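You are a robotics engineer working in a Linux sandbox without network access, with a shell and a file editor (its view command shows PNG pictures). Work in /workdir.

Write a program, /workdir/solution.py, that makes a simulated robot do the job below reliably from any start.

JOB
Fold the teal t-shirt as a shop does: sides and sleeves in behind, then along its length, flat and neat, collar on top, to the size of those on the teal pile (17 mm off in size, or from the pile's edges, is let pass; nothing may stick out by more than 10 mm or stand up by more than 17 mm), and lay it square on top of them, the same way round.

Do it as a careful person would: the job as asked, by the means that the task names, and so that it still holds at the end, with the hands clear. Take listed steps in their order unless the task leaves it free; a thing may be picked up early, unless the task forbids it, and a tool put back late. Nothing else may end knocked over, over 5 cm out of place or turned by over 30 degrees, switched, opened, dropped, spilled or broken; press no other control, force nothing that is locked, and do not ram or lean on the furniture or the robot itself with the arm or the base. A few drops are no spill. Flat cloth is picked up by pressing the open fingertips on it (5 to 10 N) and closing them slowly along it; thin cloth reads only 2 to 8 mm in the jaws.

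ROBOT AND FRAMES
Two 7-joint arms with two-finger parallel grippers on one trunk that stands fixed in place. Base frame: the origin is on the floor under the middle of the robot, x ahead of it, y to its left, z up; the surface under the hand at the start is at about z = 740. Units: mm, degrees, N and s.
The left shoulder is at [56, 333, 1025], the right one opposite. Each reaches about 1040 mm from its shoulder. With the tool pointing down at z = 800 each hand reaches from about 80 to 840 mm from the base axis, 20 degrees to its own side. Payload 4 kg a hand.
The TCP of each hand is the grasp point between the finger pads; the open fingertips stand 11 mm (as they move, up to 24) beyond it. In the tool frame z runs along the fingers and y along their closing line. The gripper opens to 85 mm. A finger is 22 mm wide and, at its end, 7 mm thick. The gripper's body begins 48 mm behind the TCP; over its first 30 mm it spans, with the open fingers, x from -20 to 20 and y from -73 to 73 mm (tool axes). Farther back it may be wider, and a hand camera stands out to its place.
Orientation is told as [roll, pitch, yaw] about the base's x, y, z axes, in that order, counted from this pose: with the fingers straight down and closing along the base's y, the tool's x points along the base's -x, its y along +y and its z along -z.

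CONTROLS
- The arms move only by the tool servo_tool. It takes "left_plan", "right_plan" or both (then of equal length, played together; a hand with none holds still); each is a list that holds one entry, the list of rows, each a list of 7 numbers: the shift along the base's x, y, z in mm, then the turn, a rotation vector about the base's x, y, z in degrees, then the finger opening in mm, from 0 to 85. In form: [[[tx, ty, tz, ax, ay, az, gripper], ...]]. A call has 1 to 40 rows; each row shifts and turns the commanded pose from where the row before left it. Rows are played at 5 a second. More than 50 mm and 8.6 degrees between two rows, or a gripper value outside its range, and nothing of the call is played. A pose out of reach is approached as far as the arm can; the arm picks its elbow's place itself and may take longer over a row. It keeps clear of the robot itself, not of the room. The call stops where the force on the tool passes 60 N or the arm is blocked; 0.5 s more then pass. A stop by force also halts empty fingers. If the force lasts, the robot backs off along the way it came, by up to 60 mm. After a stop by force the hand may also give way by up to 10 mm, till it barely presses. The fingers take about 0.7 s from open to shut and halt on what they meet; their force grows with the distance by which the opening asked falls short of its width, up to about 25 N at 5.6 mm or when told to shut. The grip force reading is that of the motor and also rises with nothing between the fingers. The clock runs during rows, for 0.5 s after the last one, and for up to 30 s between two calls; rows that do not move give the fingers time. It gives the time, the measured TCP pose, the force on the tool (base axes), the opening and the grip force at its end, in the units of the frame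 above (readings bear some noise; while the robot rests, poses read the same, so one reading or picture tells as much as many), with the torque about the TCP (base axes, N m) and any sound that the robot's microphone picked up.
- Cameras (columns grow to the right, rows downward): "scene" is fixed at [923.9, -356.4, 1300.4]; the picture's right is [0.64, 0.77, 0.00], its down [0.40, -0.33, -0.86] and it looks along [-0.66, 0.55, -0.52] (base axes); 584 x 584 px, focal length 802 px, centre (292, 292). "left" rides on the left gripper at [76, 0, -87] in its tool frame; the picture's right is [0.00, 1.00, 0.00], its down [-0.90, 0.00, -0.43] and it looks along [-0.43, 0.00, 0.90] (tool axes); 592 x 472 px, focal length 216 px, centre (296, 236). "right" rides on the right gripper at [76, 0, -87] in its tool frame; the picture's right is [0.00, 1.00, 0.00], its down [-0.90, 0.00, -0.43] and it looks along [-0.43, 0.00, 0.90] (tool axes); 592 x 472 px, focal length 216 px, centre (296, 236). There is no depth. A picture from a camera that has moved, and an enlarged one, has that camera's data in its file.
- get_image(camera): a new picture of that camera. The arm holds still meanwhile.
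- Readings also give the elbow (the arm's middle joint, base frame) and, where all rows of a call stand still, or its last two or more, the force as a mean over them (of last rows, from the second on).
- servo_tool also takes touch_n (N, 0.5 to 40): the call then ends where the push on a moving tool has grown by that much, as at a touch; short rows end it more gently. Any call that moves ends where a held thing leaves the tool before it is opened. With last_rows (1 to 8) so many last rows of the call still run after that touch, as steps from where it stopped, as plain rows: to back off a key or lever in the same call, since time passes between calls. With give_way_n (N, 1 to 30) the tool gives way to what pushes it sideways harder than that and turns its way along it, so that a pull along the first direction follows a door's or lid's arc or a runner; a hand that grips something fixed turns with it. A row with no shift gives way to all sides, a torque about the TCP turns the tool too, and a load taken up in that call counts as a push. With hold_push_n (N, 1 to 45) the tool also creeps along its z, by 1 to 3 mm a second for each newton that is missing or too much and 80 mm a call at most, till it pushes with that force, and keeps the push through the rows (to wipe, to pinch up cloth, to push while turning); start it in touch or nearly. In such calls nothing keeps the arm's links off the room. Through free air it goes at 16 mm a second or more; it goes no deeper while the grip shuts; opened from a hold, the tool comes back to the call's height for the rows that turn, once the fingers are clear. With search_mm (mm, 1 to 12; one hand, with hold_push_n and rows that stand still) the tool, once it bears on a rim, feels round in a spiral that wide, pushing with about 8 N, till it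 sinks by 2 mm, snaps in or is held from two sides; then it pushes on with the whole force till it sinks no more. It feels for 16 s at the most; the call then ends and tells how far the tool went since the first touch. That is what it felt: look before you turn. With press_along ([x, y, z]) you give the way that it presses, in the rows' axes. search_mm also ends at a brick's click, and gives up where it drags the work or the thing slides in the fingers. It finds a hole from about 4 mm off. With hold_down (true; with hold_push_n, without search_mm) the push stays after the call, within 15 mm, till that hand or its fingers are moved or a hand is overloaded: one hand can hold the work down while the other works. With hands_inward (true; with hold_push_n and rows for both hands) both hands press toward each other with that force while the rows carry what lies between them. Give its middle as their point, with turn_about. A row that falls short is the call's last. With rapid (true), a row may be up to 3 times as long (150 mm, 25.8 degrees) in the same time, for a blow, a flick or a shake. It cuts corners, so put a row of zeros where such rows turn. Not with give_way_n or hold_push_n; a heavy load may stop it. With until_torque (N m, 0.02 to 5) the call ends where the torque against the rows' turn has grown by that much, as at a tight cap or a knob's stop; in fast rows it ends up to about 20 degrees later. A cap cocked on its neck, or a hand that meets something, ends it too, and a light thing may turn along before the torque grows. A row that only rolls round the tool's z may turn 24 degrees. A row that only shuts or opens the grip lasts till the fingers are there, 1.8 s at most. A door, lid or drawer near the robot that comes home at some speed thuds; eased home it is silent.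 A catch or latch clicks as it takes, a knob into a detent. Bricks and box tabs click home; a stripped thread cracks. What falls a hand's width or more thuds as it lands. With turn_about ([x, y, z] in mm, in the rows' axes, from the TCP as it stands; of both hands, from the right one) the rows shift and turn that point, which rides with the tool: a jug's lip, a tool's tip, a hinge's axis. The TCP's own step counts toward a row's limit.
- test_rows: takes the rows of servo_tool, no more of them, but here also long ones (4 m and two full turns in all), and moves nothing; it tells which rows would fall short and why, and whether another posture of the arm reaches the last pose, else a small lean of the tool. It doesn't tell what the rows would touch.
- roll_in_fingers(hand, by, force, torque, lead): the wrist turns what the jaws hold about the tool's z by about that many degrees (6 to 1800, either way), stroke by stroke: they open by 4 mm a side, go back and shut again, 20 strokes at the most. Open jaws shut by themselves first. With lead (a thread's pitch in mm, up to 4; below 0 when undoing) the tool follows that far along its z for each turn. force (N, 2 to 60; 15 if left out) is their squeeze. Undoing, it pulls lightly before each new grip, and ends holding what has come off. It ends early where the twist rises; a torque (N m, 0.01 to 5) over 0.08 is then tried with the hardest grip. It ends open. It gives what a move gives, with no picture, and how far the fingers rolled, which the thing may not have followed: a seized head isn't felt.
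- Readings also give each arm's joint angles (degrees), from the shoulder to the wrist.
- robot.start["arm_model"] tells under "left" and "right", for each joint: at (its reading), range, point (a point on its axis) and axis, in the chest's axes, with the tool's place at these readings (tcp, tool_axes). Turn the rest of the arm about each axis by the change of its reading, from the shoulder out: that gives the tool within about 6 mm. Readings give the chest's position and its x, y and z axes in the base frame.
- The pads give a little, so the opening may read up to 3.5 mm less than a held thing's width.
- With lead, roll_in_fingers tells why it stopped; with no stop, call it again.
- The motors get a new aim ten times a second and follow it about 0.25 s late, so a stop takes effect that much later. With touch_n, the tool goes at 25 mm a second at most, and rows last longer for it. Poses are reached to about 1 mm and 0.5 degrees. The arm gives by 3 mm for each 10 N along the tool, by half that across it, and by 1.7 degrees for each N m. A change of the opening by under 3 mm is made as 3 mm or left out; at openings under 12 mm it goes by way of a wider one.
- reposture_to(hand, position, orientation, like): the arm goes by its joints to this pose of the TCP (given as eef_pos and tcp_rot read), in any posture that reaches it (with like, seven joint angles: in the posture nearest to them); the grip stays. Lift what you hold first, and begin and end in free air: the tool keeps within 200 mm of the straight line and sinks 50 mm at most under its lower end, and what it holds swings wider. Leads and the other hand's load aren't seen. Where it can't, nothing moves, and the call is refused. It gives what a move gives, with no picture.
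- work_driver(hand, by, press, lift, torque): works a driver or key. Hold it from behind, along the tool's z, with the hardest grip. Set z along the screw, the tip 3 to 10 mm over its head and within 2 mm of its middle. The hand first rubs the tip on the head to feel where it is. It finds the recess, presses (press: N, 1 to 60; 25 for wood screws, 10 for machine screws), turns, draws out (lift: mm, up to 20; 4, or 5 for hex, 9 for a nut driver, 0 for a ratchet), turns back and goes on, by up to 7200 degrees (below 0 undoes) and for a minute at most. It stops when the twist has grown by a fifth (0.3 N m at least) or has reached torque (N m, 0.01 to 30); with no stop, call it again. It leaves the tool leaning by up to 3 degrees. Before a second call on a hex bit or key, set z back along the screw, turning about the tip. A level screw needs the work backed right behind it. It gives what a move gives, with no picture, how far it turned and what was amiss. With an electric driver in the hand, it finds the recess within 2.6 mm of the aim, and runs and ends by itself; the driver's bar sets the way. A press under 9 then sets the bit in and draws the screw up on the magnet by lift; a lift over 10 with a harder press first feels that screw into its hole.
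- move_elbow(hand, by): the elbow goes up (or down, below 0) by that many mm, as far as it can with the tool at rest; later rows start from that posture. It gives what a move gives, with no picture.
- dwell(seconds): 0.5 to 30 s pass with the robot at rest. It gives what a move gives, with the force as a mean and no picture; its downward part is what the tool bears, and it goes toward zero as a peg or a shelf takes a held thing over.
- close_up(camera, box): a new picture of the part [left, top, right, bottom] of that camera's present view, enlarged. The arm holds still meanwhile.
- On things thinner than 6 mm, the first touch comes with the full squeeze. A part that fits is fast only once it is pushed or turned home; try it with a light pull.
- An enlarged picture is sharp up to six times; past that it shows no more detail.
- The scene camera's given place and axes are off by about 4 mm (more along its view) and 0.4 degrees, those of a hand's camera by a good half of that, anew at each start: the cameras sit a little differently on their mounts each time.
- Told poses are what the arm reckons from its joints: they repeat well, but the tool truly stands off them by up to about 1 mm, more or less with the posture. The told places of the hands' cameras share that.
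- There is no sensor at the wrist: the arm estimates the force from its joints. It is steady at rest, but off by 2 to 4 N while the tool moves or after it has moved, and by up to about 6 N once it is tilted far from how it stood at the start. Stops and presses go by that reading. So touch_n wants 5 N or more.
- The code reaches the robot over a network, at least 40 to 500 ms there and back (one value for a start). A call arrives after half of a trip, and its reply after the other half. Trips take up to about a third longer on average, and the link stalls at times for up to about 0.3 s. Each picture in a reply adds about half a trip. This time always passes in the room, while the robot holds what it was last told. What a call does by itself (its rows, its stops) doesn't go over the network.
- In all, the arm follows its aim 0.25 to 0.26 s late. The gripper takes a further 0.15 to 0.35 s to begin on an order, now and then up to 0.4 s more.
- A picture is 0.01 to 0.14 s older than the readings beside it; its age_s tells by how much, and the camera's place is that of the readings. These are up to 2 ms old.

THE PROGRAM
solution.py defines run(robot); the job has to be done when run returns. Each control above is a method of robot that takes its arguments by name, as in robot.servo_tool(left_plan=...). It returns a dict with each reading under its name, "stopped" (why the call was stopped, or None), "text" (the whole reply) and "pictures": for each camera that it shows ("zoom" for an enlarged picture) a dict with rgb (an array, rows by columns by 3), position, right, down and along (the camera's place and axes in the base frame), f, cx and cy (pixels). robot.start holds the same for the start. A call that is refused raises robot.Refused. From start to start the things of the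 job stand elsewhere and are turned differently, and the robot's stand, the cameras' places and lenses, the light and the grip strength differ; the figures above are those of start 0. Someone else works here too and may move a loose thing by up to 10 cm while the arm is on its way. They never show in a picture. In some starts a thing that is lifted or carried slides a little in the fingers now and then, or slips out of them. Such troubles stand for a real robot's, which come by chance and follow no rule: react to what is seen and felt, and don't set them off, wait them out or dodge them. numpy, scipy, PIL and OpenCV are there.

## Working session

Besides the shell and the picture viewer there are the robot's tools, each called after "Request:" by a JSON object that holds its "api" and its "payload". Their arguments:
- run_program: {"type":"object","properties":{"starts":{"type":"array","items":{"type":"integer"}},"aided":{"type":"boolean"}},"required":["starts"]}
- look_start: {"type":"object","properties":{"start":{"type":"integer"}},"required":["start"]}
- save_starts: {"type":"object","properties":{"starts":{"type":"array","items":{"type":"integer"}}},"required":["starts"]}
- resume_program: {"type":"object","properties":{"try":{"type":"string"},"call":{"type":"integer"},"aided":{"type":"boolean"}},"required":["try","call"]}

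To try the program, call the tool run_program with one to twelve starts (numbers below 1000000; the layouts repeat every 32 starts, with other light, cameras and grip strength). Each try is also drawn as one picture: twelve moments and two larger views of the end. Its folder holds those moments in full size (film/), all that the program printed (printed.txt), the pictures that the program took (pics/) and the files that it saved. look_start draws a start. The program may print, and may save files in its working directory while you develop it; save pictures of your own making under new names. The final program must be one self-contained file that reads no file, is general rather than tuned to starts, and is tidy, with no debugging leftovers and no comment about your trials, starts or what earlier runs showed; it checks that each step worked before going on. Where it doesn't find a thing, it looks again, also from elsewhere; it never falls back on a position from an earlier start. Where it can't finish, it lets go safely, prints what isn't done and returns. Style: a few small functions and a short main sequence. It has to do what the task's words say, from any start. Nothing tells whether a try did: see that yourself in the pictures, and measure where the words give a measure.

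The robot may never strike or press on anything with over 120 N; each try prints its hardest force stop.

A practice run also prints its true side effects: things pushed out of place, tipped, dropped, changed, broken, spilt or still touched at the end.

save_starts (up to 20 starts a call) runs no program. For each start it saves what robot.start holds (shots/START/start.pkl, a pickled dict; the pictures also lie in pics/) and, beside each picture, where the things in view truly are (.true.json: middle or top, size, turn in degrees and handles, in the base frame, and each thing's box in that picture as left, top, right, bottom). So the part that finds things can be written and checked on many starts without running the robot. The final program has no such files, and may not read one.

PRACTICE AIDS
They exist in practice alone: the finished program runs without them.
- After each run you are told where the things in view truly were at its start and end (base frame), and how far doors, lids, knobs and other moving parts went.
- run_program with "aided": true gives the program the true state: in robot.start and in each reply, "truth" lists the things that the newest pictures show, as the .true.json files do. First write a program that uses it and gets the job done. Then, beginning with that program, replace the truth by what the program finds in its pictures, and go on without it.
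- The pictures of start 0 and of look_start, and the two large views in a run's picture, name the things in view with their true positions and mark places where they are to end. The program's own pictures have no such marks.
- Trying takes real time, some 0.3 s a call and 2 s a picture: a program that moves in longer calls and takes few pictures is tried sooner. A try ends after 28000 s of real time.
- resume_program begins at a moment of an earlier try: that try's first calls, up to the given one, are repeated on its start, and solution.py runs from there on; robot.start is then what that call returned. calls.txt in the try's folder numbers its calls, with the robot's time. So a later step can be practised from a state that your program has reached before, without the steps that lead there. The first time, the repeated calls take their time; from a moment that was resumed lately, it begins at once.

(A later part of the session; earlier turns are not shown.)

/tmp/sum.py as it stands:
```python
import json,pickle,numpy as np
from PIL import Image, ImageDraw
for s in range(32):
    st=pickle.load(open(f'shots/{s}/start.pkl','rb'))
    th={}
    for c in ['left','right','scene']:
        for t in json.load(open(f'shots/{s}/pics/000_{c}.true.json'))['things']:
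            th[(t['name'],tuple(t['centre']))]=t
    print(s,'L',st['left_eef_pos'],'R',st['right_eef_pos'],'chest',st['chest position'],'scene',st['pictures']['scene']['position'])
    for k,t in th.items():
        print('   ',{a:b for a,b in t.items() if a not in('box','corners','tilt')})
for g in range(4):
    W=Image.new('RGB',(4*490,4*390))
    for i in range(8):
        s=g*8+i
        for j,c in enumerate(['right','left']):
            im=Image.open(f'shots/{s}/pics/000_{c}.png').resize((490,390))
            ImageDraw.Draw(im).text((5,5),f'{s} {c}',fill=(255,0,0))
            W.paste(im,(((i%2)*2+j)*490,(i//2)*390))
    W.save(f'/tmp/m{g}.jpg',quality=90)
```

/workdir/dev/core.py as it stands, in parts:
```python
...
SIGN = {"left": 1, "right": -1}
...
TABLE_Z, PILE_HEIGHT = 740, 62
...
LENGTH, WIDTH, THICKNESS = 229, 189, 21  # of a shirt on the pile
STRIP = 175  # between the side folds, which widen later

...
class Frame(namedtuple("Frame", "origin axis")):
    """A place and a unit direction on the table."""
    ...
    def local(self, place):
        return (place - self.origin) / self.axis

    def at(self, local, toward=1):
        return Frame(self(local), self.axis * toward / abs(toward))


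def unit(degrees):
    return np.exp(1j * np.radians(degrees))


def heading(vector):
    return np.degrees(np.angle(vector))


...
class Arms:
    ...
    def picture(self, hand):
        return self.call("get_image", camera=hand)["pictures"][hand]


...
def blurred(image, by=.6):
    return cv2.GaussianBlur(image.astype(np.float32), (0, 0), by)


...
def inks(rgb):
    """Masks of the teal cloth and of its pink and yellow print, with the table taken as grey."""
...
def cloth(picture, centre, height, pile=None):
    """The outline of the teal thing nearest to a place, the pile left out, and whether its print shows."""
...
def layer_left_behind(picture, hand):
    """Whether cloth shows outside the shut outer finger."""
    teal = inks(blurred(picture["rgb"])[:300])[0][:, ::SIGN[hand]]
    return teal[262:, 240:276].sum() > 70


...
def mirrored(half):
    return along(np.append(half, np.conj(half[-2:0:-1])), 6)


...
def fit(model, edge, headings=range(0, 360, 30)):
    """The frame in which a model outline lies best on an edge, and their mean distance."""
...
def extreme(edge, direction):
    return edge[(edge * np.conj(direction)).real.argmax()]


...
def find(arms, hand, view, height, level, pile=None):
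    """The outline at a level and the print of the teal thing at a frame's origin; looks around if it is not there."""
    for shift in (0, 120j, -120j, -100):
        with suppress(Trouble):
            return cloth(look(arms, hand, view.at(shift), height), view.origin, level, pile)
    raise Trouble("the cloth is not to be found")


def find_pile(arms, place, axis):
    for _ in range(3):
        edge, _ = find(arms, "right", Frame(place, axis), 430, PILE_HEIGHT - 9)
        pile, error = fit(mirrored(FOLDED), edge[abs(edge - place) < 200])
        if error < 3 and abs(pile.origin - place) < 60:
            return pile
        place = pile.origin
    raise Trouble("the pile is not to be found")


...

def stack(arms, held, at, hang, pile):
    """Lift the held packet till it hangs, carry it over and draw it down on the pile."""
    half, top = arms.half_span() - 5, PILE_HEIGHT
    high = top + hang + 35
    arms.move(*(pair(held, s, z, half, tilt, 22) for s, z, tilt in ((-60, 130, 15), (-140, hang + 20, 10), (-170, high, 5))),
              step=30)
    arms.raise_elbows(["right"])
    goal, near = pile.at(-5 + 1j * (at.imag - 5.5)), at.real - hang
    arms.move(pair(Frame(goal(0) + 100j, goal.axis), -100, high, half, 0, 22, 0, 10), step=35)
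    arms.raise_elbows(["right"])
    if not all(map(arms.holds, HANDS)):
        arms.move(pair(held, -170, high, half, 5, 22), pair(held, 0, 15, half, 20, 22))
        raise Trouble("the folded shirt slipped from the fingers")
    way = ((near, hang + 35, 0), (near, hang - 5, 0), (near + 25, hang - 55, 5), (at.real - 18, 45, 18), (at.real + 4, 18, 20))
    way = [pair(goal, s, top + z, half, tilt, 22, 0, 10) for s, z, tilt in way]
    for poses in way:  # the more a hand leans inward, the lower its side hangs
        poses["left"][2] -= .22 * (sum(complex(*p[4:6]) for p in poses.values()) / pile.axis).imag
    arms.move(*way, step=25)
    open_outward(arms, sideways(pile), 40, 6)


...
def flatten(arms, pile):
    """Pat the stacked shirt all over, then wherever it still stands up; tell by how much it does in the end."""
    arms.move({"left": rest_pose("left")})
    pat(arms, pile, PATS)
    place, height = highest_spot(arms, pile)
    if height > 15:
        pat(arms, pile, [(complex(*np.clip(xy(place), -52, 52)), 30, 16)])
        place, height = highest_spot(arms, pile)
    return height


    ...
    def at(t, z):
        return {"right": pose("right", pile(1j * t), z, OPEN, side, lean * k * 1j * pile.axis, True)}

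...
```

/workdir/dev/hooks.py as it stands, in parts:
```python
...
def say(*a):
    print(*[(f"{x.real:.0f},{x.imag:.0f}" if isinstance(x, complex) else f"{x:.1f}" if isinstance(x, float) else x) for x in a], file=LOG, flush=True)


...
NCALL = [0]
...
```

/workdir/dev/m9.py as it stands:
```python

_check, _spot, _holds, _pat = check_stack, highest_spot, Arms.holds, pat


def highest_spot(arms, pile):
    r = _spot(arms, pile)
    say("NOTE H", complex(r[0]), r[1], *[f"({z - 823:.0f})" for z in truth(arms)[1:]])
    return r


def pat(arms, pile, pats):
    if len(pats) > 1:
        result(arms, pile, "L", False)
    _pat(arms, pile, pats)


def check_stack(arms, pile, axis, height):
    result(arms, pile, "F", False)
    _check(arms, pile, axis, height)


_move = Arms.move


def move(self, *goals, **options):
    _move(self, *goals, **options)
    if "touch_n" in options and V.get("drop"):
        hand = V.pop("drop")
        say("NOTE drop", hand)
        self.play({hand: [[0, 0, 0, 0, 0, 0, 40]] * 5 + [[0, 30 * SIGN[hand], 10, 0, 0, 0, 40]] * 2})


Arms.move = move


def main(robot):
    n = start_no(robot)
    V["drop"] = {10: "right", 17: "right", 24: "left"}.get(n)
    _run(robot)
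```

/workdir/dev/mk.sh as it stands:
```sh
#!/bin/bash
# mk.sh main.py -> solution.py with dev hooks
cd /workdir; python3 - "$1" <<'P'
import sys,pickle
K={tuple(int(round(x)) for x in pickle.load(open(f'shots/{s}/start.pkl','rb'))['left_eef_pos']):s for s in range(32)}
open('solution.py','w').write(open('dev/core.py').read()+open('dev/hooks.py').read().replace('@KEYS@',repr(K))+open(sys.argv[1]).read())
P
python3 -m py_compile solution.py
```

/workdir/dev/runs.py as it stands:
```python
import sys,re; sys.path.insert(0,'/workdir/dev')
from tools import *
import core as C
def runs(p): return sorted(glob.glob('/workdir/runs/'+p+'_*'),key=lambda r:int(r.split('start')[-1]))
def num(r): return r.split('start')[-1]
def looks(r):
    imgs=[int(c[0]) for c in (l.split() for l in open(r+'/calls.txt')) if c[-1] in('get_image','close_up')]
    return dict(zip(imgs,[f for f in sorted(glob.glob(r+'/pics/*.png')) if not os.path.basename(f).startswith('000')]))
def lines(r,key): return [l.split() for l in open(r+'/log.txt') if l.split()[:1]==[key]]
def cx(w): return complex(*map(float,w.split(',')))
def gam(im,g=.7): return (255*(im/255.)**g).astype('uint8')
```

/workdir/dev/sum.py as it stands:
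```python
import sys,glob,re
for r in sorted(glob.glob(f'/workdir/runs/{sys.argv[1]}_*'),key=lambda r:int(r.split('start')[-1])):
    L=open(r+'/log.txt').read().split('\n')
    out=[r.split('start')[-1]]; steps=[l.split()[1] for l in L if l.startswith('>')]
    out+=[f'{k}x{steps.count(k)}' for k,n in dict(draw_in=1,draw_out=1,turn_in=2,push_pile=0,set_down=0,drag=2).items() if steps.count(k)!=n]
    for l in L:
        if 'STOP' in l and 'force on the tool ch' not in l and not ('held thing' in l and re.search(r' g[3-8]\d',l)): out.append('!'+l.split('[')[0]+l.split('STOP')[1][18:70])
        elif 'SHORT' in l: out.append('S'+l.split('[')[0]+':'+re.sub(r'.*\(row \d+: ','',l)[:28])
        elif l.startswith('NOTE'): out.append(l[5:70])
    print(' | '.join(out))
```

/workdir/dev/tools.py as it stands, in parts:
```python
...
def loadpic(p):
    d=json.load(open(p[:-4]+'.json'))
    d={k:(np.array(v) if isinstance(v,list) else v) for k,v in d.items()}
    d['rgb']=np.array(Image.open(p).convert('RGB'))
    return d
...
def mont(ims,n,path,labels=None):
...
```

View /tmp/o.jpg

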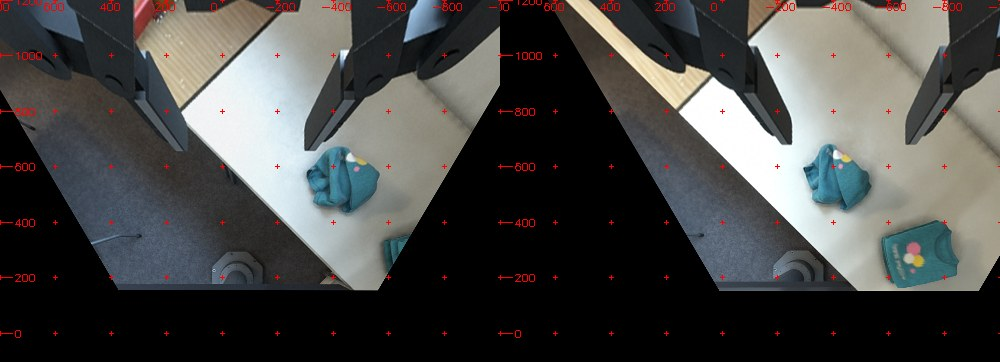

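```bash
cd /workdir/dev; cp core.py core_033.py; python3 - <<'P'
from runs import *
r='/workdir/runs/033_start17'; L=looks(r)
for l in [l for l in lines(r,'FIND') if l[5]=='z53']:
    e,_=C.cloth(loadpic(L[int(l[1])]),cx(l[3]),53); p,err=C.fit(C.mirrored(C.FOLDED),e[abs(e-cx(l[3]))<200]); print(l[1],p.origin,C.heading(p.axis),err)
P
python3 - <<'P'
s=open('/workdir/dev/core.py').read()
def rep(a,b):
    global s
    assert s.count(a)==1,a
    s=s.replace(a,b)
rep("STRIP = 175 ","STRIP = 173 ")
rep('''    """Whether cloth shows outside the shut outer finger."""
    teal = inks(blurred(picture["rgb"])[:300])[0][:, ::SIGN[hand]]
    return teal[262:, 240:276].sum() > 70
''','''    """Whether cloth shows beside the shut outer finger."""
    teal = inks(blurred(picture["rgb"])[:320])[0][:, ::SIGN[hand]]
    return teal[280:, 230:276].sum() > 25
''')
rep('''    for _ in range(3):
        edge, _ = find(arms, "right", Frame(place, axis), 430, PILE_HEIGHT - 9)''','''    for allowed in (3, 4, 7):
        edge, _ = find(arms, "right", Frame(place, axis), 430, PILE_HEIGHT - 9)''')
rep("if error < 3 and abs(pile.origin - place) < 60:","if error < allowed and abs(pile.origin - place) < 60:")
rep('''def stack(arms, held, at, hang, pile):''','''def sway(arms, below, level, pile):
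    """How far the lower end of the hanging packet, at a level, is to the left of a frame between the hands."""
    edges = {k: below.local(cloth(arms.picture(h), below.origin, level, pile)[0]) for h, k in SIGN.items()}
    return np.mean([extreme(edge, 1j * k).imag for k, edge in edges.items()])


def stack(arms, held, at, hang, pile):''')
rep('''    goal, near = pile.at(-5 + 1j * (at.imag - 5.5)), at.real - hang
''','''    aside = np.clip(sway(arms, held.at(-170), high - hang, pile) + at.imag, -12, 12)
    goal, near = pile.at(-5 + 1j * (at.imag - 3 - .6 * aside)), at.real - hang
''')
rep("    if height > 15:\n","    if height > 13:\n")
open('/workdir/dev/core.py','w').write(s)
m=open('/workdir/dev/m9.py').read()
m=m.replace('V["drop"] = {10: "right", 17: "right", 24: "left"}.get(n)','V["drop"] = None')
m=m.replace("def main(robot):",'''def sway(arms, below, level, pile):
    edges = {k: below.local(cloth(arms.picture(h), below.origin, level, pile)[0]) for h, k in SIGN.items()}
    e = [extreme(edge, 1j * k) for k, edge in edges.items()]
    say("  SWAY", NCALL[0], below.origin, heading(below.axis), float(level))
    say("NOTE sway", *map(complex, e))
    return np.mean([x.imag for x in e])


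def main(robot):''')
open('/workdir/dev/m9.py','w').write(m)
P
./mk.sh dev/m9.py; python3 fake.py ../runs/033_start1 2>&1 | tail -3; tail -5 /tmp/log.txt | cut -c1-150; cat fake.py | head -50
```

```text
6 (388.4682259536346-341.10617170088085j) -8.360637178096294 0.9340468355814632
131 (387.0878499413537-354.89705645418854j) -6.834081133304842 3.647688592244392
133 (387.0707894145255-353.5524561138511j) -8.408737286076633 3.452181149009946
135 (386.9873771104202-354.56036408776885j) -7.275946313367319 3.4354810450540483
  RESULT 115 F 504,-264 -13.2
NOTE F -109..114 88/95 86/97 86/96 max 88/99 pile+0+0
> check_stack 115
116[191|3] L 498,333,290,0,t9 F0,0,0 g85.0/0 j-0,0,0 R 444,-264,320,0,t9 F0,0,0 g85.0/0 j11,0,0 
  FIND 117 right 504,-264 h-0 z75 face True s -118..118 t -110..103
# fake.py <run dir>: kinematic dry run of solution.py that is fed the looks of an earlier try
import sys,pickle,os,glob,json
run=os.path.abspath(sys.argv[1])
sys.path.insert(0,'/workdir'); sys.path.insert(0,'/workdir/dev'); os.chdir('/tmp')
import numpy as np, solution as S
from scipy.spatial.transform import Rotation as Rot
from tools import loadpic
class Fake:
    class Refused(Exception): pass
    def __init__(s,n):
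        s.start=pickle.load(open(f'/workdir/shots/{n%32}/start.pkl','rb')); s.st=dict(s.start)
        s.pics={h:[loadpic(f) for f in sorted(glob.glob(run+f'/pics/*_{h}.png'))[1:]] for h in S.HANDS}
        s.pics={h:([p for p in v if p['position'][2]>1050],[p for p in v if p['position'][2]<1050]) for h,v in s.pics.items()}
    def set(s,h,p,R,g):
        s.st[h+'_eef_pos']=list(p); s.st[h+'_tcp_rot']=list(R.as_euler('xyz',degrees=True)); s.st[h+'_finger_gap']=max(g,3)
        f=R.apply([0,0,-1]); lean=S.unit(S.heading(complex(*f[:2])))*np.degrees(np.arccos(np.clip(-f[2],-1,1)))
        side=S.heading(complex(*(S.tool_turn(-180,lean).inv()*R).apply([-1,0,0])[:2]))
        w=np.array(p)-309*f; way=S.heading(complex(*w[:2])-S.SHOULDER[h]); rel=S.wrap(side-way)
        s.st[h+'_joint angles']=[-S.SIGN[h]*way]+[0]*5+[-rel*S.SIGN[h]]
        s.st[h+'_elbow']=[*S.xy((S.SHOULDER[h]+complex(*p[:2]))/2),1300]
        s.rel=max(getattr(s,'rel',0),abs(rel))
    def reposture_to(s,hand,position,orientation,like):
        s.set(hand,position,Rot.from_euler('xyz',orientation,degrees=True),85); return dict(s.st,stopped=None,text='')
    def servo_tool(s,**a):
        s.rel=0
        for h in S.HANDS:
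            if h+'_plan' in a:
                rows=np.array(a[h+'_plan'][0]); assert len(rows)<=40
                if 'touch_n' in a: rows=rows[:3]
                for r in rows:
                    assert np.linalg.norm(r[:3])<50 and np.linalg.norm(r[3:6])<8.6 and 0<=r[6]<=85
                    s.set(h,np.array(s.st[h+'_eef_pos'])+r[:3],Rot.from_rotvec(r[3:6],degrees=True)*Rot.from_euler('xyz',s.st[h+'_tcp_rot'],degrees=True),r[6])
                s.st[h+'_wrist_force']=[0,0,a.get('hold_push_n',0)]
        s.st['clock']+=len(rows)/5+.5
        return dict(s.st,stopped='touch' if 'touch_n' in a else None,text=f'reach rel {s.rel:.0f}' if s.rel>160 else '')
    def get_image(s,camera):
        high,low=s.pics[camera]
        p=low[-1] if s.st[camera+'_finger_gap']<10 else high.pop(0) if len(high)>1 else high[0]
        return dict(s.st,stopped=None,text='',pictures={camera:p})
    move_elbow=lambda s,**k:dict(s.st,stopped=None,text='')
    def close_up(s,camera,box):
        s.z=getattr(s,'z',0)+1
        return dict(s.st,stopped=None,text='',pictures={'zoom':loadpic(sorted(glob.glob(run+'/pics/*zoom.png'))[-2+(s.z+1)%2])})
S.layer_left_behind=lambda *a:False
S.run(Fake(int(run.split('start')[-1])))
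```

Request:
{"api": "run_program", "payload": {"starts": [32,43,53,90,19,86,52,40,77,41,39,34], "aided": true}}

```text
start 32: the program ran to its end; ended at 324 s after 143 calls; force stops 0; side effects: none; picture: runs/034_start32/film.png
truly, at the start (base frame, mm): teal t-shirt middle [637.0, 127.0, 764.0], its own corners (two of the hem, then the upper outer ends) [[630.0, 157.0, 741.0], [618.0, 135.0, 741.0], [659.0, 77.0, 741.0], [557.0, 145.0, 747.0]], the middle of its top edge [698.0, 126.0, 750.0], 23% lying open; folded teal t-shirt middle [614.0, -264.0, 792.0], turned -116.0 degrees; folded teal t-shirt middle [619.0, -258.0, 771.0], turned -115.0 degrees; folded teal t-shirt middle [611.0, -261.0, 750.0], turned -118.0 degrees
truly, at the end (base frame, mm): teal t-shirt middle [616.0, -257.0, 814.0], its own corners (two of the hem, then the upper outer ends) [[716.0, -267.0, 810.0], [679.0, -318.0, 812.0], [674.0, -224.0, 820.0], [599.0, -241.0, 807.0]], the middle of its top edge [712.0, -314.0, 804.0], 28% lying open; folded teal t-shirt middle [615.0, -264.0, 792.0], turned -116.0 degrees; folded teal t-shirt middle [619.0, -258.0, 771.0], turned -115.0 degrees; folded teal t-shirt middle [611.0, -261.0, 750.0], turned -118.0 degrees

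start 43: the program ran to its end; ended at 276 s after 128 calls; force stops 0; side effects: none; picture: runs/034_start43/film.png
truly, at the start (base frame, mm): teal t-shirt middle [610.0, -33.0, 764.0], its own corners (two of the hem, then the upper outer ends) [[598.0, -4.0, 741.0], [589.0, -28.0, 741.0], [639.0, -79.0, 741.0], [527.0, -27.0, 747.0]], the middle of its top edge [670.0, -25.0, 750.0], 24% lying open; folded teal t-shirt middle [631.0, -308.0, 792.0], turned -109.0 degrees; folded teal t-shirt middle [636.0, -307.0, 771.0], turned -108.0 degrees; folded teal t-shirt middle [629.0, -309.0, 750.0], turned -110.0 degrees
truly, at the end (base frame, mm): teal t-shirt middle [627.0, -307.0, 814.0], its own corners (two of the hem, then the upper outer ends) [[720.0, -311.0, 812.0], [702.0, -364.0, 811.0], [656.0, -266.0, 823.0], [604.0, -299.0, 808.0]], the middle of its top edge [730.0, -349.0, 804.0], 27% lying open; folded teal t-shirt middle [634.0, -313.0, 792.0], turned -107.0 degrees; folded teal t-shirt middle [637.0, -308.0, 771.0], turned -107.0 degrees; folded teal t-shirt middle [629.0, -310.0, 750.0], turned -110.0 degrees

start 53: the program ran to its end; ended at 291 s after 140 calls; force stops 0; side effects: none; picture: runs/034_start53/film.png
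truly, at the start (base frame, mm): teal t-shirt middle [447.0, 56.0, 764.0], its own corners (two of the hem, then the upper outer ends) [[444.0, 86.0, 741.0], [429.0, 66.0, 741.0], [463.0, 4.0, 741.0], [369.0, 82.0, 747.0]], the middle of its top edge [507.0, 48.0, 750.0], 23% lying open; folded teal t-shirt middle [527.0, -271.0, 792.0], turned -121.0 degrees; folded teal t-shirt middle [532.0, -266.0, 771.0], turned -120.0 degrees; folded teal t-shirt middle [524.0, -269.0, 750.0], turned -123.0 degrees
truly, at the end (base frame, mm): teal t-shirt middle [524.0, -267.0, 814.0], its own corners (two of the hem, then the upper outer ends) [[610.0, -286.0, 812.0], [574.0, -337.0, 811.0], [538.0, -278.0, 815.0], [502.0, -247.0, 814.0]], the middle of its top edge [627.0, -326.0, 804.0], 29% lying open; folded teal t-shirt middle [528.0, -271.0, 792.0], turned -121.0 degrees; folded teal t-shirt middle [532.0, -266.0, 771.0], turned -120.0 degrees; folded teal t-shirt middle [524.0, -269.0, 750.0], turned -123.0 degrees

start 90: the program ran to its end; ended at 341 s after 136 calls; force stops 0; side effects: none; picture: runs/034_start90/film.png
truly, at the start (base frame, mm): teal t-shirt middle [626.0, 41.0, 764.0], its own corners (two of the hem, then the upper outer ends) [[629.0, 71.0, 741.0], [610.0, 54.0, 741.0], [631.0, -13.0, 741.0], [555.0, 83.0, 747.0]], the middle of its top edge [683.0, 20.0, 750.0], 24% lying open; folded teal t-shirt middle [719.0, -265.0, 792.0], turned -67.0 degrees; folded teal t-shirt middle [722.0, -263.0, 771.0], turned -66.0 degrees
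truly, at the end (base frame, mm): teal t-shirt middle [713.0, -278.0, 815.0], its own corners (two of the hem, then the upper outer ends) [[787.0, -236.0, 812.0], [785.0, -276.0, 813.0], [722.0, -233.0, 825.0], [700.0, -289.0, 817.0]], the middle of its top edge [815.0, -227.0, 804.0], 28% lying open; folded teal t-shirt middle [720.0, -265.0, 792.0], turned -67.0 degrees; folded teal t-shirt middle [722.0, -263.0, 771.0], turned -66.0 degrees; folded teal t-shirt middle [720.0, -268.0, 750.0], turned -69.0 degrees

start 19: the program ran to its end; ended at 287 s after 131 calls; force stops 0; side effects: none; picture: runs/034_start19/film.png
truly, at the start (base frame, mm): teal t-shirt middle [655.0, 86.0, 764.0], its own corners (two of the hem, then the upper outer ends) [[660.0, 116.0, 741.0], [640.0, 100.0, 741.0], [656.0, 31.0, 741.0], [588.0, 133.0, 747.0]], the middle of its top edge [710.0, 61.0, 750.0], 23% lying open; folded teal t-shirt middle [683.0, -206.0, 792.0], turned -77.0 degrees; folded teal t-shirt middle [689.0, -196.0, 771.0], turned -76.0 degrees; folded teal t-shirt middle [685.0, -203.0, 750.0], turned -79.0 degrees
truly, at the end (base frame, mm): teal t-shirt middle [679.0, -211.0, 814.0], its own corners (two of the hem, then the upper outer ends) [[763.0, -166.0, 810.0], [770.0, -229.0, 811.0], [702.0, -150.0, 817.0], [665.0, -191.0, 811.0]], the middle of its top edge [791.0, -186.0, 804.0], 27% lying open; folded teal t-shirt middle [685.0, -206.0, 792.0], turned -77.0 degrees; folded teal t-shirt middle [689.0, -196.0, 771.0], turned -76.0 degrees; folded teal t-shirt middle [685.0, -203.0, 750.0], turned -79.0 degrees

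start 86: the program ran to its end; ended at 339 s after 131 calls; force stops 0; side effects: none; picture: runs/034_start86/film.png
truly, at the start (base frame, mm): teal t-shirt middle [482.0, -40.0, 764.0], its own corners (two of the hem, then the upper outer ends) [[470.0, -11.0, 741.0], [461.0, -35.0, 741.0], [511.0, -85.0, 741.0], [399.0, -35.0, 747.0]], the middle of its top edge [542.0, -31.0, 750.0], 23% lying open; folded teal t-shirt middle [618.0, -333.0, 792.0], turned -94.0 degrees; folded teal t-shirt middle [624.0, -330.0, 771.0], turned -93.0 degrees; folded teal t-shirt middle [618.0, -338.0, 750.0], turned -96.0 degrees
truly, at the end (base frame, mm): teal t-shirt middle [611.0, -342.0, 814.0], its own corners (two of the hem, then the upper outer ends) [[697.0, -323.0, 811.0], [682.0, -387.0, 811.0], [651.0, -312.0, 824.0], [590.0, -322.0, 814.0]], the middle of its top edge [727.0, -365.0, 804.0], 29% lying open; folded teal t-shirt middle [620.0, -333.0, 792.0], turned -94.0 degrees; folded teal t-shirt middle [624.0, -331.0, 771.0], turned -93.0 degrees; folded teal t-shirt middle [618.0, -338.0, 750.0], turned -96.0 degrees
Not done: the shirt is not square on the pile: its edges are [-0. -3. -9. 16.] mm off

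start 52: the program ran to its end; ended at 310 s after 140 calls; force stops 0; side effects: none; picture: runs/034_start52/film.png
truly, at the start (base frame, mm): teal t-shirt middle [621.0, -18.0, 764.0], its own corners (two of the hem, then the upper outer ends) [[604.0, 7.0, 741.0], [601.0, -18.0, 741.0], [661.0, -54.0, 741.0], [540.0, -33.0, 747.0]], the middle of its top edge [678.0, 5.0, 750.0], 24% lying open; folded teal t-shirt middle [613.0, -262.0, 792.0], turned -58.0 degrees; folded teal t-shirt middle [614.0, -259.0, 771.0], turned -57.0 degrees; folded teal t-shirt middle [613.0, -268.0, 750.0], turned -59.0 degrees
truly, at the end (base frame, mm): teal t-shirt middle [605.0, -258.0, 815.0], its own corners (two of the hem, then the upper outer ends) [[659.0, -186.0, 813.0], [691.0, -235.0, 812.0], [603.0, -204.0, 823.0], [605.0, -253.0, 819.0]], the middle of its top edge [701.0, -202.0, 804.0], 27% lying open; folded teal t-shirt middle [614.0, -262.0, 792.0], turned -58.0 degrees; folded teal t-shirt middle [614.0, -259.0, 771.0], turned -57.0 degrees; folded teal t-shirt middle [613.0, -268.0, 750.0], turned -59.0 degrees

start 40: the program ran to its end; ended at 277 s after 128 calls; force stops 0; side effects: none; picture: runs/034_start40/film.png
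truly, at the start (base frame, mm): teal t-shirt middle [631.0, -62.0, 764.0], its own corners (two of the hem, then the upper outer ends) [[619.0, -33.0, 741.0], [611.0, -57.0, 741.0], [662.0, -106.0, 741.0], [548.0, -59.0, 747.0]], the middle of its top edge [691.0, -52.0, 750.0], 23% lying open; folded teal t-shirt middle [592.0, -384.0, 792.0], turned -95.0 degrees; folded teal t-shirt middle [598.0, -382.0, 771.0], turned -94.0 degrees; folded teal t-shirt middle [592.0, -390.0, 750.0], turned -97.0 degrees
truly, at the end (base frame, mm): teal t-shirt middle [587.0, -372.0, 814.0], its own corners (two of the hem, then the upper outer ends) [[677.0, -346.0, 815.0], [651.0, -422.0, 810.0], [602.0, -359.0, 824.0], [552.0, -382.0, 811.0]], the middle of its top edge [701.0, -374.0, 804.0], 28% lying open; folded teal t-shirt middle [593.0, -384.0, 792.0], turned -95.0 degrees; folded teal t-shirt middle [598.0, -382.0, 771.0], turned -94.0 degrees; folded teal t-shirt middle [592.0, -390.0, 750.0], turned -97.0 degrees
Not done: the shirt is not square on the pile: its edges are [ -0.  -6.  11. -10.] mm off

start 77: the program ran to its end; ended at 277 s after 130 calls; force stops 0; side effects: none; picture: runs/034_start77/film.png
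truly, at the start (base frame, mm): teal t-shirt middle [537.0, -34.0, 764.0], its own corners (two of the hem, then the upper outer ends) [[531.0, -4.0, 741.0], [518.0, -26.0, 741.0], [559.0, -84.0, 741.0], [457.0, -15.0, 747.0]], the middle of its top edge [598.0, -36.0, 750.0], 23% lying open; folded teal t-shirt middle [498.0, -289.0, 792.0], turned -89.0 degrees; folded teal t-shirt middle [505.0, -283.0, 771.0], turned -88.0 degrees; folded teal t-shirt middle [498.0, -291.0, 750.0], turned -91.0 degrees
truly, at the end (base frame, mm): teal t-shirt middle [490.0, -295.0, 813.0], its own corners (two of the hem, then the upper outer ends) [[573.0, -254.0, 812.0], [584.0, -332.0, 812.0], [499.0, -294.0, 814.0], [460.0, -272.0, 807.0]], the middle of its top edge [605.0, -306.0, 804.0], 29% lying open; folded teal t-shirt middle [498.0, -289.0, 792.0], turned -89.0 degrees; folded teal t-shirt middle [506.0, -283.0, 771.0], turned -88.0 degrees; folded teal t-shirt middle [498.0, -291.0, 750.0], turned -91.0 degrees
Not done: the shirt is not square on the pile: its edges are [ 1. -2. -0. 12.] mm off

start 41: the program ran to its end; ended at 280 s after 132 calls; force stops 0; side effects: none; picture: runs/034_start41/film.png
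truly, at the start (base frame, mm): teal t-shirt middle [480.0, 50.0, 764.0], its own corners (two of the hem, then the upper outer ends) [[476.0, 80.0, 741.0], [462.0, 59.0, 741.0], [499.0, -1.0, 741.0], [401.0, 73.0, 747.0]], the middle of its top edge [541.0, 44.0, 750.0], 23% lying open; folded teal t-shirt middle [545.0, -399.0, 792.0], turned -85.0 degrees; folded teal t-shirt middle [551.0, -389.0, 771.0], turned -83.0 degrees; folded teal t-shirt middle [547.0, -397.0, 750.0], turned -86.0 degrees
truly, at the end (base frame, mm): teal t-shirt middle [537.0, -402.0, 814.0], its own corners (two of the hem, then the upper outer ends) [[621.0, -362.0, 809.0], [623.0, -422.0, 812.0], [544.0, -367.0, 812.0], [496.0, -357.0, 810.0]], the middle of its top edge [649.0, -408.0, 805.0], 29% lying open; folded teal t-shirt middle [545.0, -399.0, 792.0], turned -85.0 degrees; folded teal t-shirt middle [552.0, -389.0, 771.0], turned -83.0 degrees; folded teal t-shirt middle [547.0, -397.0, 750.0], turned -86.0 degrees
Not done: the shirt is not square on the pile: its edges are [-1. -6.  9. 11.] mm off

start 39: the program ran to its end; ended at 293 s after 139 calls; force stops 0; side effects: none; picture: runs/034_start39/film.png
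truly, at the start (base frame, mm): teal t-shirt middle [618.0, 137.0, 764.0], its own corners (two of the hem, then the upper outer ends) [[610.0, 167.0, 741.0], [598.0, 145.0, 741.0], [641.0, 89.0, 741.0], [536.0, 152.0, 747.0]], the middle of its top edge [678.0, 138.0, 750.0], 23% lying open; folded teal t-shirt middle [566.0, -316.0, 792.0], turned -106.0 degrees; folded teal t-shirt middle [571.0, -317.0, 771.0], turned -105.0 degrees; folded teal t-shirt middle [564.0, -319.0, 750.0], turned -108.0 degrees
truly, at the end (base frame, mm): teal t-shirt middle [556.0, -306.0, 814.0], its own corners (two of the hem, then the upper outer ends) [[640.0, -304.0, 812.0], [614.0, -358.0, 810.0], [586.0, -293.0, 813.0], [560.0, -251.0, 815.0]], the middle of its top edge [669.0, -338.0, 805.0], 29% lying open; folded teal t-shirt middle [567.0, -316.0, 792.0], turned -106.0 degrees; folded teal t-shirt middle [572.0, -317.0, 771.0], turned -105.0 degrees; folded teal t-shirt middle [564.0, -319.0, 750.0], turned -108.0 degrees

start 34: the program ran to its end; ended at 323 s after 132 calls; force stops 0; side effects: none; picture: runs/034_start34/film.png
truly, at the start (base frame, mm): teal t-shirt middle [536.0, 100.0, 764.0], its own corners (two of the hem, then the upper outer ends) [[535.0, 131.0, 741.0], [519.0, 111.0, 741.0], [550.0, 48.0, 741.0], [460.0, 131.0, 747.0]], the middle of its top edge [596.0, 89.0, 750.0], 23% lying open; folded teal t-shirt middle [489.0, -298.0, 792.0], turned -80.0 degrees; folded teal t-shirt middle [495.0, -287.0, 771.0], turned -79.0 degrees; folded teal t-shirt middle [491.0, -294.0, 750.0], turned -81.0 degrees
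truly, at the end (base frame, mm): teal t-shirt middle [477.0, -295.0, 814.0], its own corners (two of the hem, then the upper outer ends) [[551.0, -235.0, 810.0], [548.0, -326.0, 811.0], [493.0, -255.0, 826.0], [465.0, -281.0, 816.0]], the middle of its top edge [593.0, -287.0, 804.0], 29% lying open; folded teal t-shirt middle [490.0, -298.0, 792.0], turned -80.0 degrees; folded teal t-shirt middle [495.0, -287.0, 771.0], turned -79.0 degrees; folded teal t-shirt middle [491.0, -294.0, 750.0], turned -81.0 degrees
Not done: the shirt is not square on the pile: its edges are [ 2.  2. 15. -0.] mm off
```

```bash
cd /workdir/dev; python3 sum.py 034 | sed 's/| ![0-9]*(right hand): the held thing left the tool; the comm//; s/| TROUBLE.*//'; python3 skew.py 034
```

```text
19 | W 156 160 161 165 170 172 | P 218x 166 172 181 | sway -42,36 -9,-23 | L -110..108 80/92 82/94 85/92 max 86/97 pile+1-1 z847  | H -21,7 9 (12) | F -109..113 80/89 82/92 86/91 max 86/92 pile+2-1 z835
32 | W 171 173 171 176 182 176 | P 221x 177 185 183 | sway -233,31 -124,-105 | L -105..118 94/94 100/95 93/93 max 101/97 pile-3-0 z849  | H 10,57 14 (12) | H 0,35 15 (12) | F -104..120 96/89 102/91 99/91 max 102/93 pile-2+0 z835
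34 | set_downx1 | W 171 173 170 174 177 174 | P 222x 177 183 185 | sway -245,15 -24,-29 | L -115..109 99/90 103/90 107/87 max 109/93 pile+1-4 z851  | H -2,29 13 (11) | F -120..114 100/87 105/89 110/90 max 115/91 pile+2-4 z834 
39 | W 173 176 173 175 176 172 | P 224x 182 184 185 | sway -33,23 -126,-89 | L -120..110 98/97 103/93 100/87 max 104/99 pile+1-0 z852  | H -23,72 15 (15) | H -22,57 12 (15) | F -118..115 99/93 101/94 104/92 max 105/95 pile+2-0 z838
40 | set_downx1 | W 168 171 168 171 168 162 | P 221x 179 176 174 | sway -283,18 -41,-32 | L -107..110 107/80 108/79 97/79 max 110/81 pile-1-3 z847 | H -17,-8 11 (13) | F -109..115 104/79 108/80 103/81 max 109/82 pile-0-3 z836 
41 | set_downx1 | W 181 182 182 185 190 184 | P 216x 191 189 192 | sway -101,76 -110,-106 | L -109..108 95/104 104/102 95/103 max 105/105 pile-0-0 z850 | H -32,72 10 (13) | F -109..113 93/101 103/104 96/102 max 105/106 pile-0-0 z836 
43 | W 170 170 168 171 171 173 | P 217x 174 177 176 | sway -41,32 -84,-95 | L -112..106 89/93 93/91 91/88 max 96/95 pile+2-0 z846  | H 14,36 9 (12) | F -114..109 88/93 94/91 92/88 max 96/94 pile+3-0 z835
52 | W 173 172 170 172 171 170 | P 218x 171 176 174 | sway -289,19 -20,-29 | L -109..111 90/88 98/87 99/85 max 102/91 pile-0+0 z849 | H 21,41 21 (26) | H 19,39 15 (20) | F -111..112 89/88 97/87 101/82 max 104/92 pile+1-0 z843
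53 | W 170 171 170 173 174 171 | P 225x 173 179 177 | sway -243,18 -20,-46 | L -112..115 90/93 94/93 92/95 max 95/97 pile-0+1 z842  | H 5,27 15 (13) | H -11,17 12 (13) | F -110..121 87/92 93/94 93/96 max 97/96 pile+1+2 z836
77 | set_downx1 | W 170 171 174 176 179 179 | P 225x 182 183 186 | sway -275,36 -50,2 | L -109..114 88/101 93/102 95/102 max 98/105 pile-1-4 z845 | H -18,18 9 (12) | F -112..115 86/98 96/101 95/102 max 100/103 pile-1-4 z835 
86 | set_downx1 | W 170 171 170 174 178 175 | P 225x 177 179 182 | sway -107,98 -39,-33 | L -113..107 85/102 80/109 83/109 max 85/112 pile+0+2 z850  | H -72,72 9 (13) | F -114..113 81/100 81/109 83/111 max 83/113 pile+2+3 z836 
90 | W 173 174 173 174 175 172 | P 219x 179 181 178 | sway -94,86 -28,-33 | L -114..106 81/103 84/103 84/94 max 85/104 pile+2+1 z846 | H 12,26 10 (14) | F -116..112 77/102 80/105 84/97 max 84/106 pile+3+1 z837
034  19 dots-11.3 text +5.4 -12.1 rot -3.3 | h +14 682,-205 g6.0/6.9 t30/22 z+3 pin +2.5 ds+0 z+1 end -7.2 print+6
034  32 dots -1.3 text +5.2  +0.2 rot -0.1 | h -26 617,-265 g6.7/6.7 t35/22 z+3 pin +2.6 ds-3 z+1 end +5.9 print-5
034  34 dots +0.5 text +7.2  -3.8 rot +1.2 | h +11 487,-295 g6.9/9.6 t30/22 z+3 pin -0.1 ds+1 z+3 end +1.6 print-5
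034  39 dots +0.6 text +0.6  +1.1 rot +0.1 | h -15 565,-315 g8.7/6.9 t29/22 z+2 pin -1.1 ds-1 z+1 end +2.5 print+3
034  40 dots +6.2 text +9.3  +3.9 rot -2.5 | h  -4 594,-381 g8.1/6.8 t39/22 z+4 pin +0.9 ds+0 z-2 end +0.9 print+14
034  41 dots -1.3 text +7.2  -5.9 rot +3.3 | h  +6 545,-399 g4.8/7.0 t29/22 z+4 pin +1.5 ds-0 z+2 end +4.7 print-11
034  43 dots -1.8 text +3.2  -7.2 rot +1.0 | h -16 631,-312 g6.4/6.4 t38/22 z+3 pin +1.1 ds-1 z-1 end +5.4 print+1
034  52 dots +4.3 text +9.1  +0.4 rot +0.4 | h +33 613,-262 g8.8/5.6 t30/22 z+2 pin +2.0 ds+1 z-3 end +0.6 print+2
034  53 dots -2.5 text +5.3  +1.1 rot +2.2 | h -31 527,-272 g8.5/8.5 t30/22 z+4 pin +0.2 ds-1 z-2 end +4.5 print+6
034  77 dots-11.9 text +6.2 -15.1 rot -1.3 | h  +3 499,-285 g9.2/7.2 t29/22 z+3 pin +0.7 ds-1 z-3 end -11.1 print-5
034  86 dots-13.1 text +4.9 -12.3 rot -3.4 | h  -3 618,-335 g7.6/7.2 t36/22 z+4 pin +0.2 ds-2 z-3 end -11.4 print-4
034  90 dots-10.2 text +2.0 -14.2 rot +1.2 | h +24 717,-267 g6.7/5.2 t35/23 z+4 pin -1.2 ds-1 z-1 end -10.0 print+14
```

```bash
cd /workdir/dev; python3 - <<'P'
from runs import *
out=[];lab=[]
for r in runs('034'):
    if num(r) not in ('86','40','90','34','77','39'): continue
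    L=looks(r); k=int(lines(r,'SWAY')[0][1])
    for j in (k-1,k):
        im=loadpic(L[j])['rgb'][70:330,166:426]; out.append(gam(im,.6)); lab.append(num(r))
mont(out,4,'/tmp/o.jpg',lab)
P
```

```text
(no output)
```

View /tmp/o.jpg

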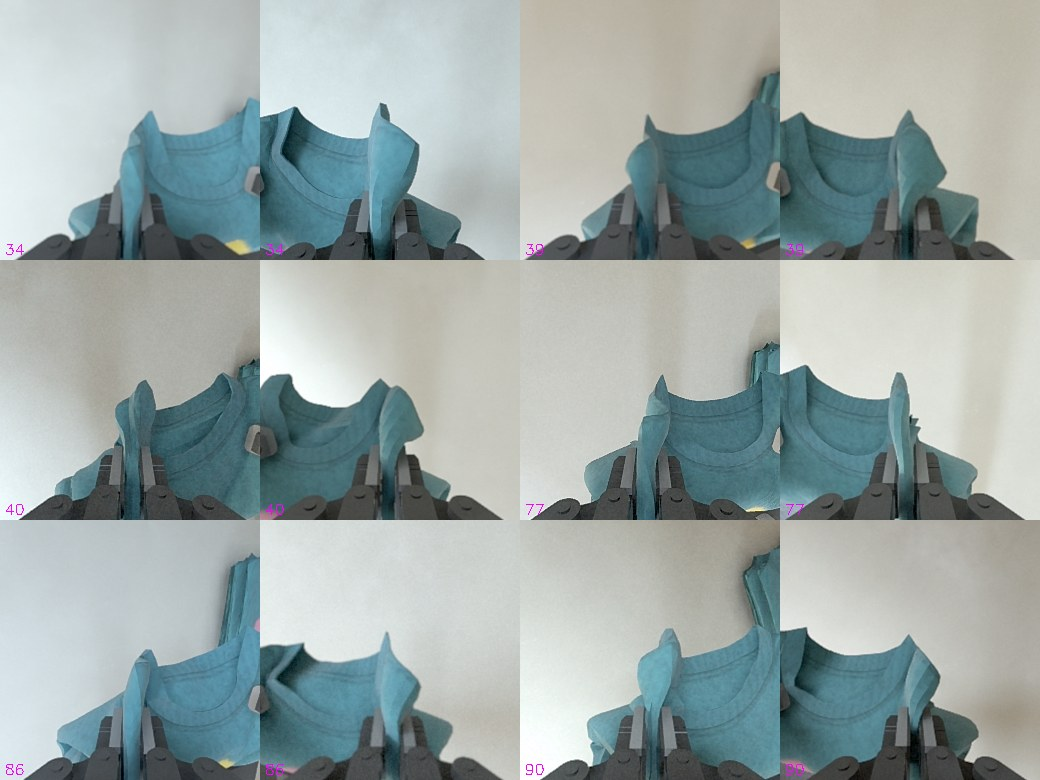

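```bash
cd /workdir/dev; cat > sw.py <<'P'
from runs import *
rows={r['n']:r for r in pickle.load(open('/tmp/rows.pkl','rb'))}
D=[]
for r in runs(sys.argv[1]):
    L=looks(r); l=lines(r,'SWAY')[0]; k=int(l[1]); fr=C.Frame(cx(l[2]),C.unit(float(l[3]))); lev=float(l[4])
    ex=[]
    for j,h in ((k-1,'left'),(k,'right')):
        p=loadpic(L[j]); teal=C.inks(C.blurred(p['rgb'])[:320])[0]
        teal=cv2.morphologyEx(teal.astype('uint8'),cv2.MORPH_OPEN,np.ones((3,3)))
        v,u=np.nonzero(teal); keep=(v>250)&(C.SIGN[h]*(296-u)>25)&(abs(u-296)<110); u,v=u[keep]+.5,v[keep]+.5
        ray=p['along']+((u-p['cx'])/p['f'])[:,None]*p['right']+((v-p['cy'])/p['f'])[:,None]*p['down']
        P=p['position']+ray*((740+lev+25-p['position'][2])/ray[:,2:]); q=fr.local(P[:,0]+1j*P[:,1])
        ex.append(C.extreme(q,1j*C.SIGN[h])); cam=fr.local(complex(*p['position'][:2]))
    N=[x for x in lines(r,'NOTE') if x[1]=='L'][0]; Fl=[x for x in lines(r,'NOTE') if x[1]=='F'][0]
    side=lambda N:[(float(a)-float(b))/2 for a,b in (w.split('/') for w in N[3:6])]
    dp=float(re.findall(r'[-+]\d+',N[8])[1])
    R=rows[num(r)]; end=sum(R['he']).imag/2
    D.append((num(r),(ex[0]+ex[1]).imag/2,end,*[x+dp for x in side(N)],R['dp'].imag,R['dm'].imag))
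    print(f"{num(r):>3} L {ex[0].real:.0f},{ex[0].imag:.0f} R {ex[1].real:.0f},{ex[1].imag:.0f} cam{cam.imag:.0f} mid {D[-1][1]:+.1f} | end {end:+.1f} out-end",*[f"{x-end:+5.1f}" for x in D[-1][3:]])
A=np.array([d[1:] for d in D]); 
for i,n in enumerate(('near','mid','far','dots','text')):
    X=np.c_[np.ones(len(A)),A[:,0],A[:,1]]; y=A[:,2+i]; b=np.linalg.lstsq(X,y,rcond=None)[0]
    X1=X[:,[0,2]]; b1=np.linalg.lstsq(X1,y,rcond=None)[0]
    print(n,b.round(2),(y-X@b).std().round(1),'without',b1.round(2),(y-X1@b1).std().round(1))
P
python3 sw.py 034
```

```text
 19 L -109,77 R -92,-81 cam-97 mid -1.9 | end -7.2 out-end  +0.2  +0.2  +2.7  -4.2  -4.9
 32 L -77,79 R -104,-105 cam-100 mid -13.0 | end +5.9 out-end  -5.9  -3.4  -5.9  -7.2  -5.7
 34 L -97,83 R -116,-93 cam-94 mid -4.8 | end +1.6 out-end  -1.1  +0.9  +4.4  -1.1  -5.4
 39 L -112,93 R -105,-90 cam-95 mid +1.5 | end +2.5 out-end  -2.0  +2.5  +4.0  -1.9  -1.5
 40 L -105,98 R -107,-80 cam-93 mid +8.7 | end +0.9 out-end  +9.6 +10.6  +5.1  +5.2  +2.9
 41 L -90,78 R -86,-117 cam-104 mid -19.7 | end +4.7 out-end  -9.2  -3.7  -8.7  -6.0 -10.6
 43 L -81,73 R -73,-95 cam-102 mid -11.0 | end +5.4 out-end  -7.4  -4.4  -3.9  -7.2 -12.7
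 52 L -107,95 R -82,-72 cam-101 mid +11.6 | end +0.6 out-end  +0.4  +4.9  +6.4  +3.7  -0.2
 53 L -100,74 R -112,-93 cam-97 mid -9.3 | end +4.5 out-end  -5.0  -3.0  -5.0  -7.0  -3.4
 77 L -89,90 R -118,-85 cam-98 mid +2.6 | end -11.1 out-end  +0.6  +2.6  +3.6  -0.9  -4.0
 86 L -95,97 R -88,-82 cam-97 mid +7.4 | end -11.4 out-end  +4.9  -1.1  +0.4  -1.8  -0.9
 90 L -70,87 R -91,-88 cam-100 mid -0.3 | end -10.0 out-end  +0.0  +1.5  +6.0  -0.1  -4.2
near [-0.32  0.44  0.91] 2.4 without [-1.74  0.57] 4.2
mid [1.8  0.42 1.17] 2.3 without [0.45 0.84] 4.0
far [1.7  0.44 0.93] 2.6 without [0.29 0.59] 4.3
dots [-1.3   0.41  1.09] 2.0 without [-2.62  0.78] 3.7
text [-3.08  0.42  1.12] 2.2 without [-4.44  0.8 ] 3.9
```

```bash
cd /workdir/dev; W=6 python3 y.py 034 200 turn_in,packet,L,F 52,34,41,40,86,90
```

```text
(no output)
```

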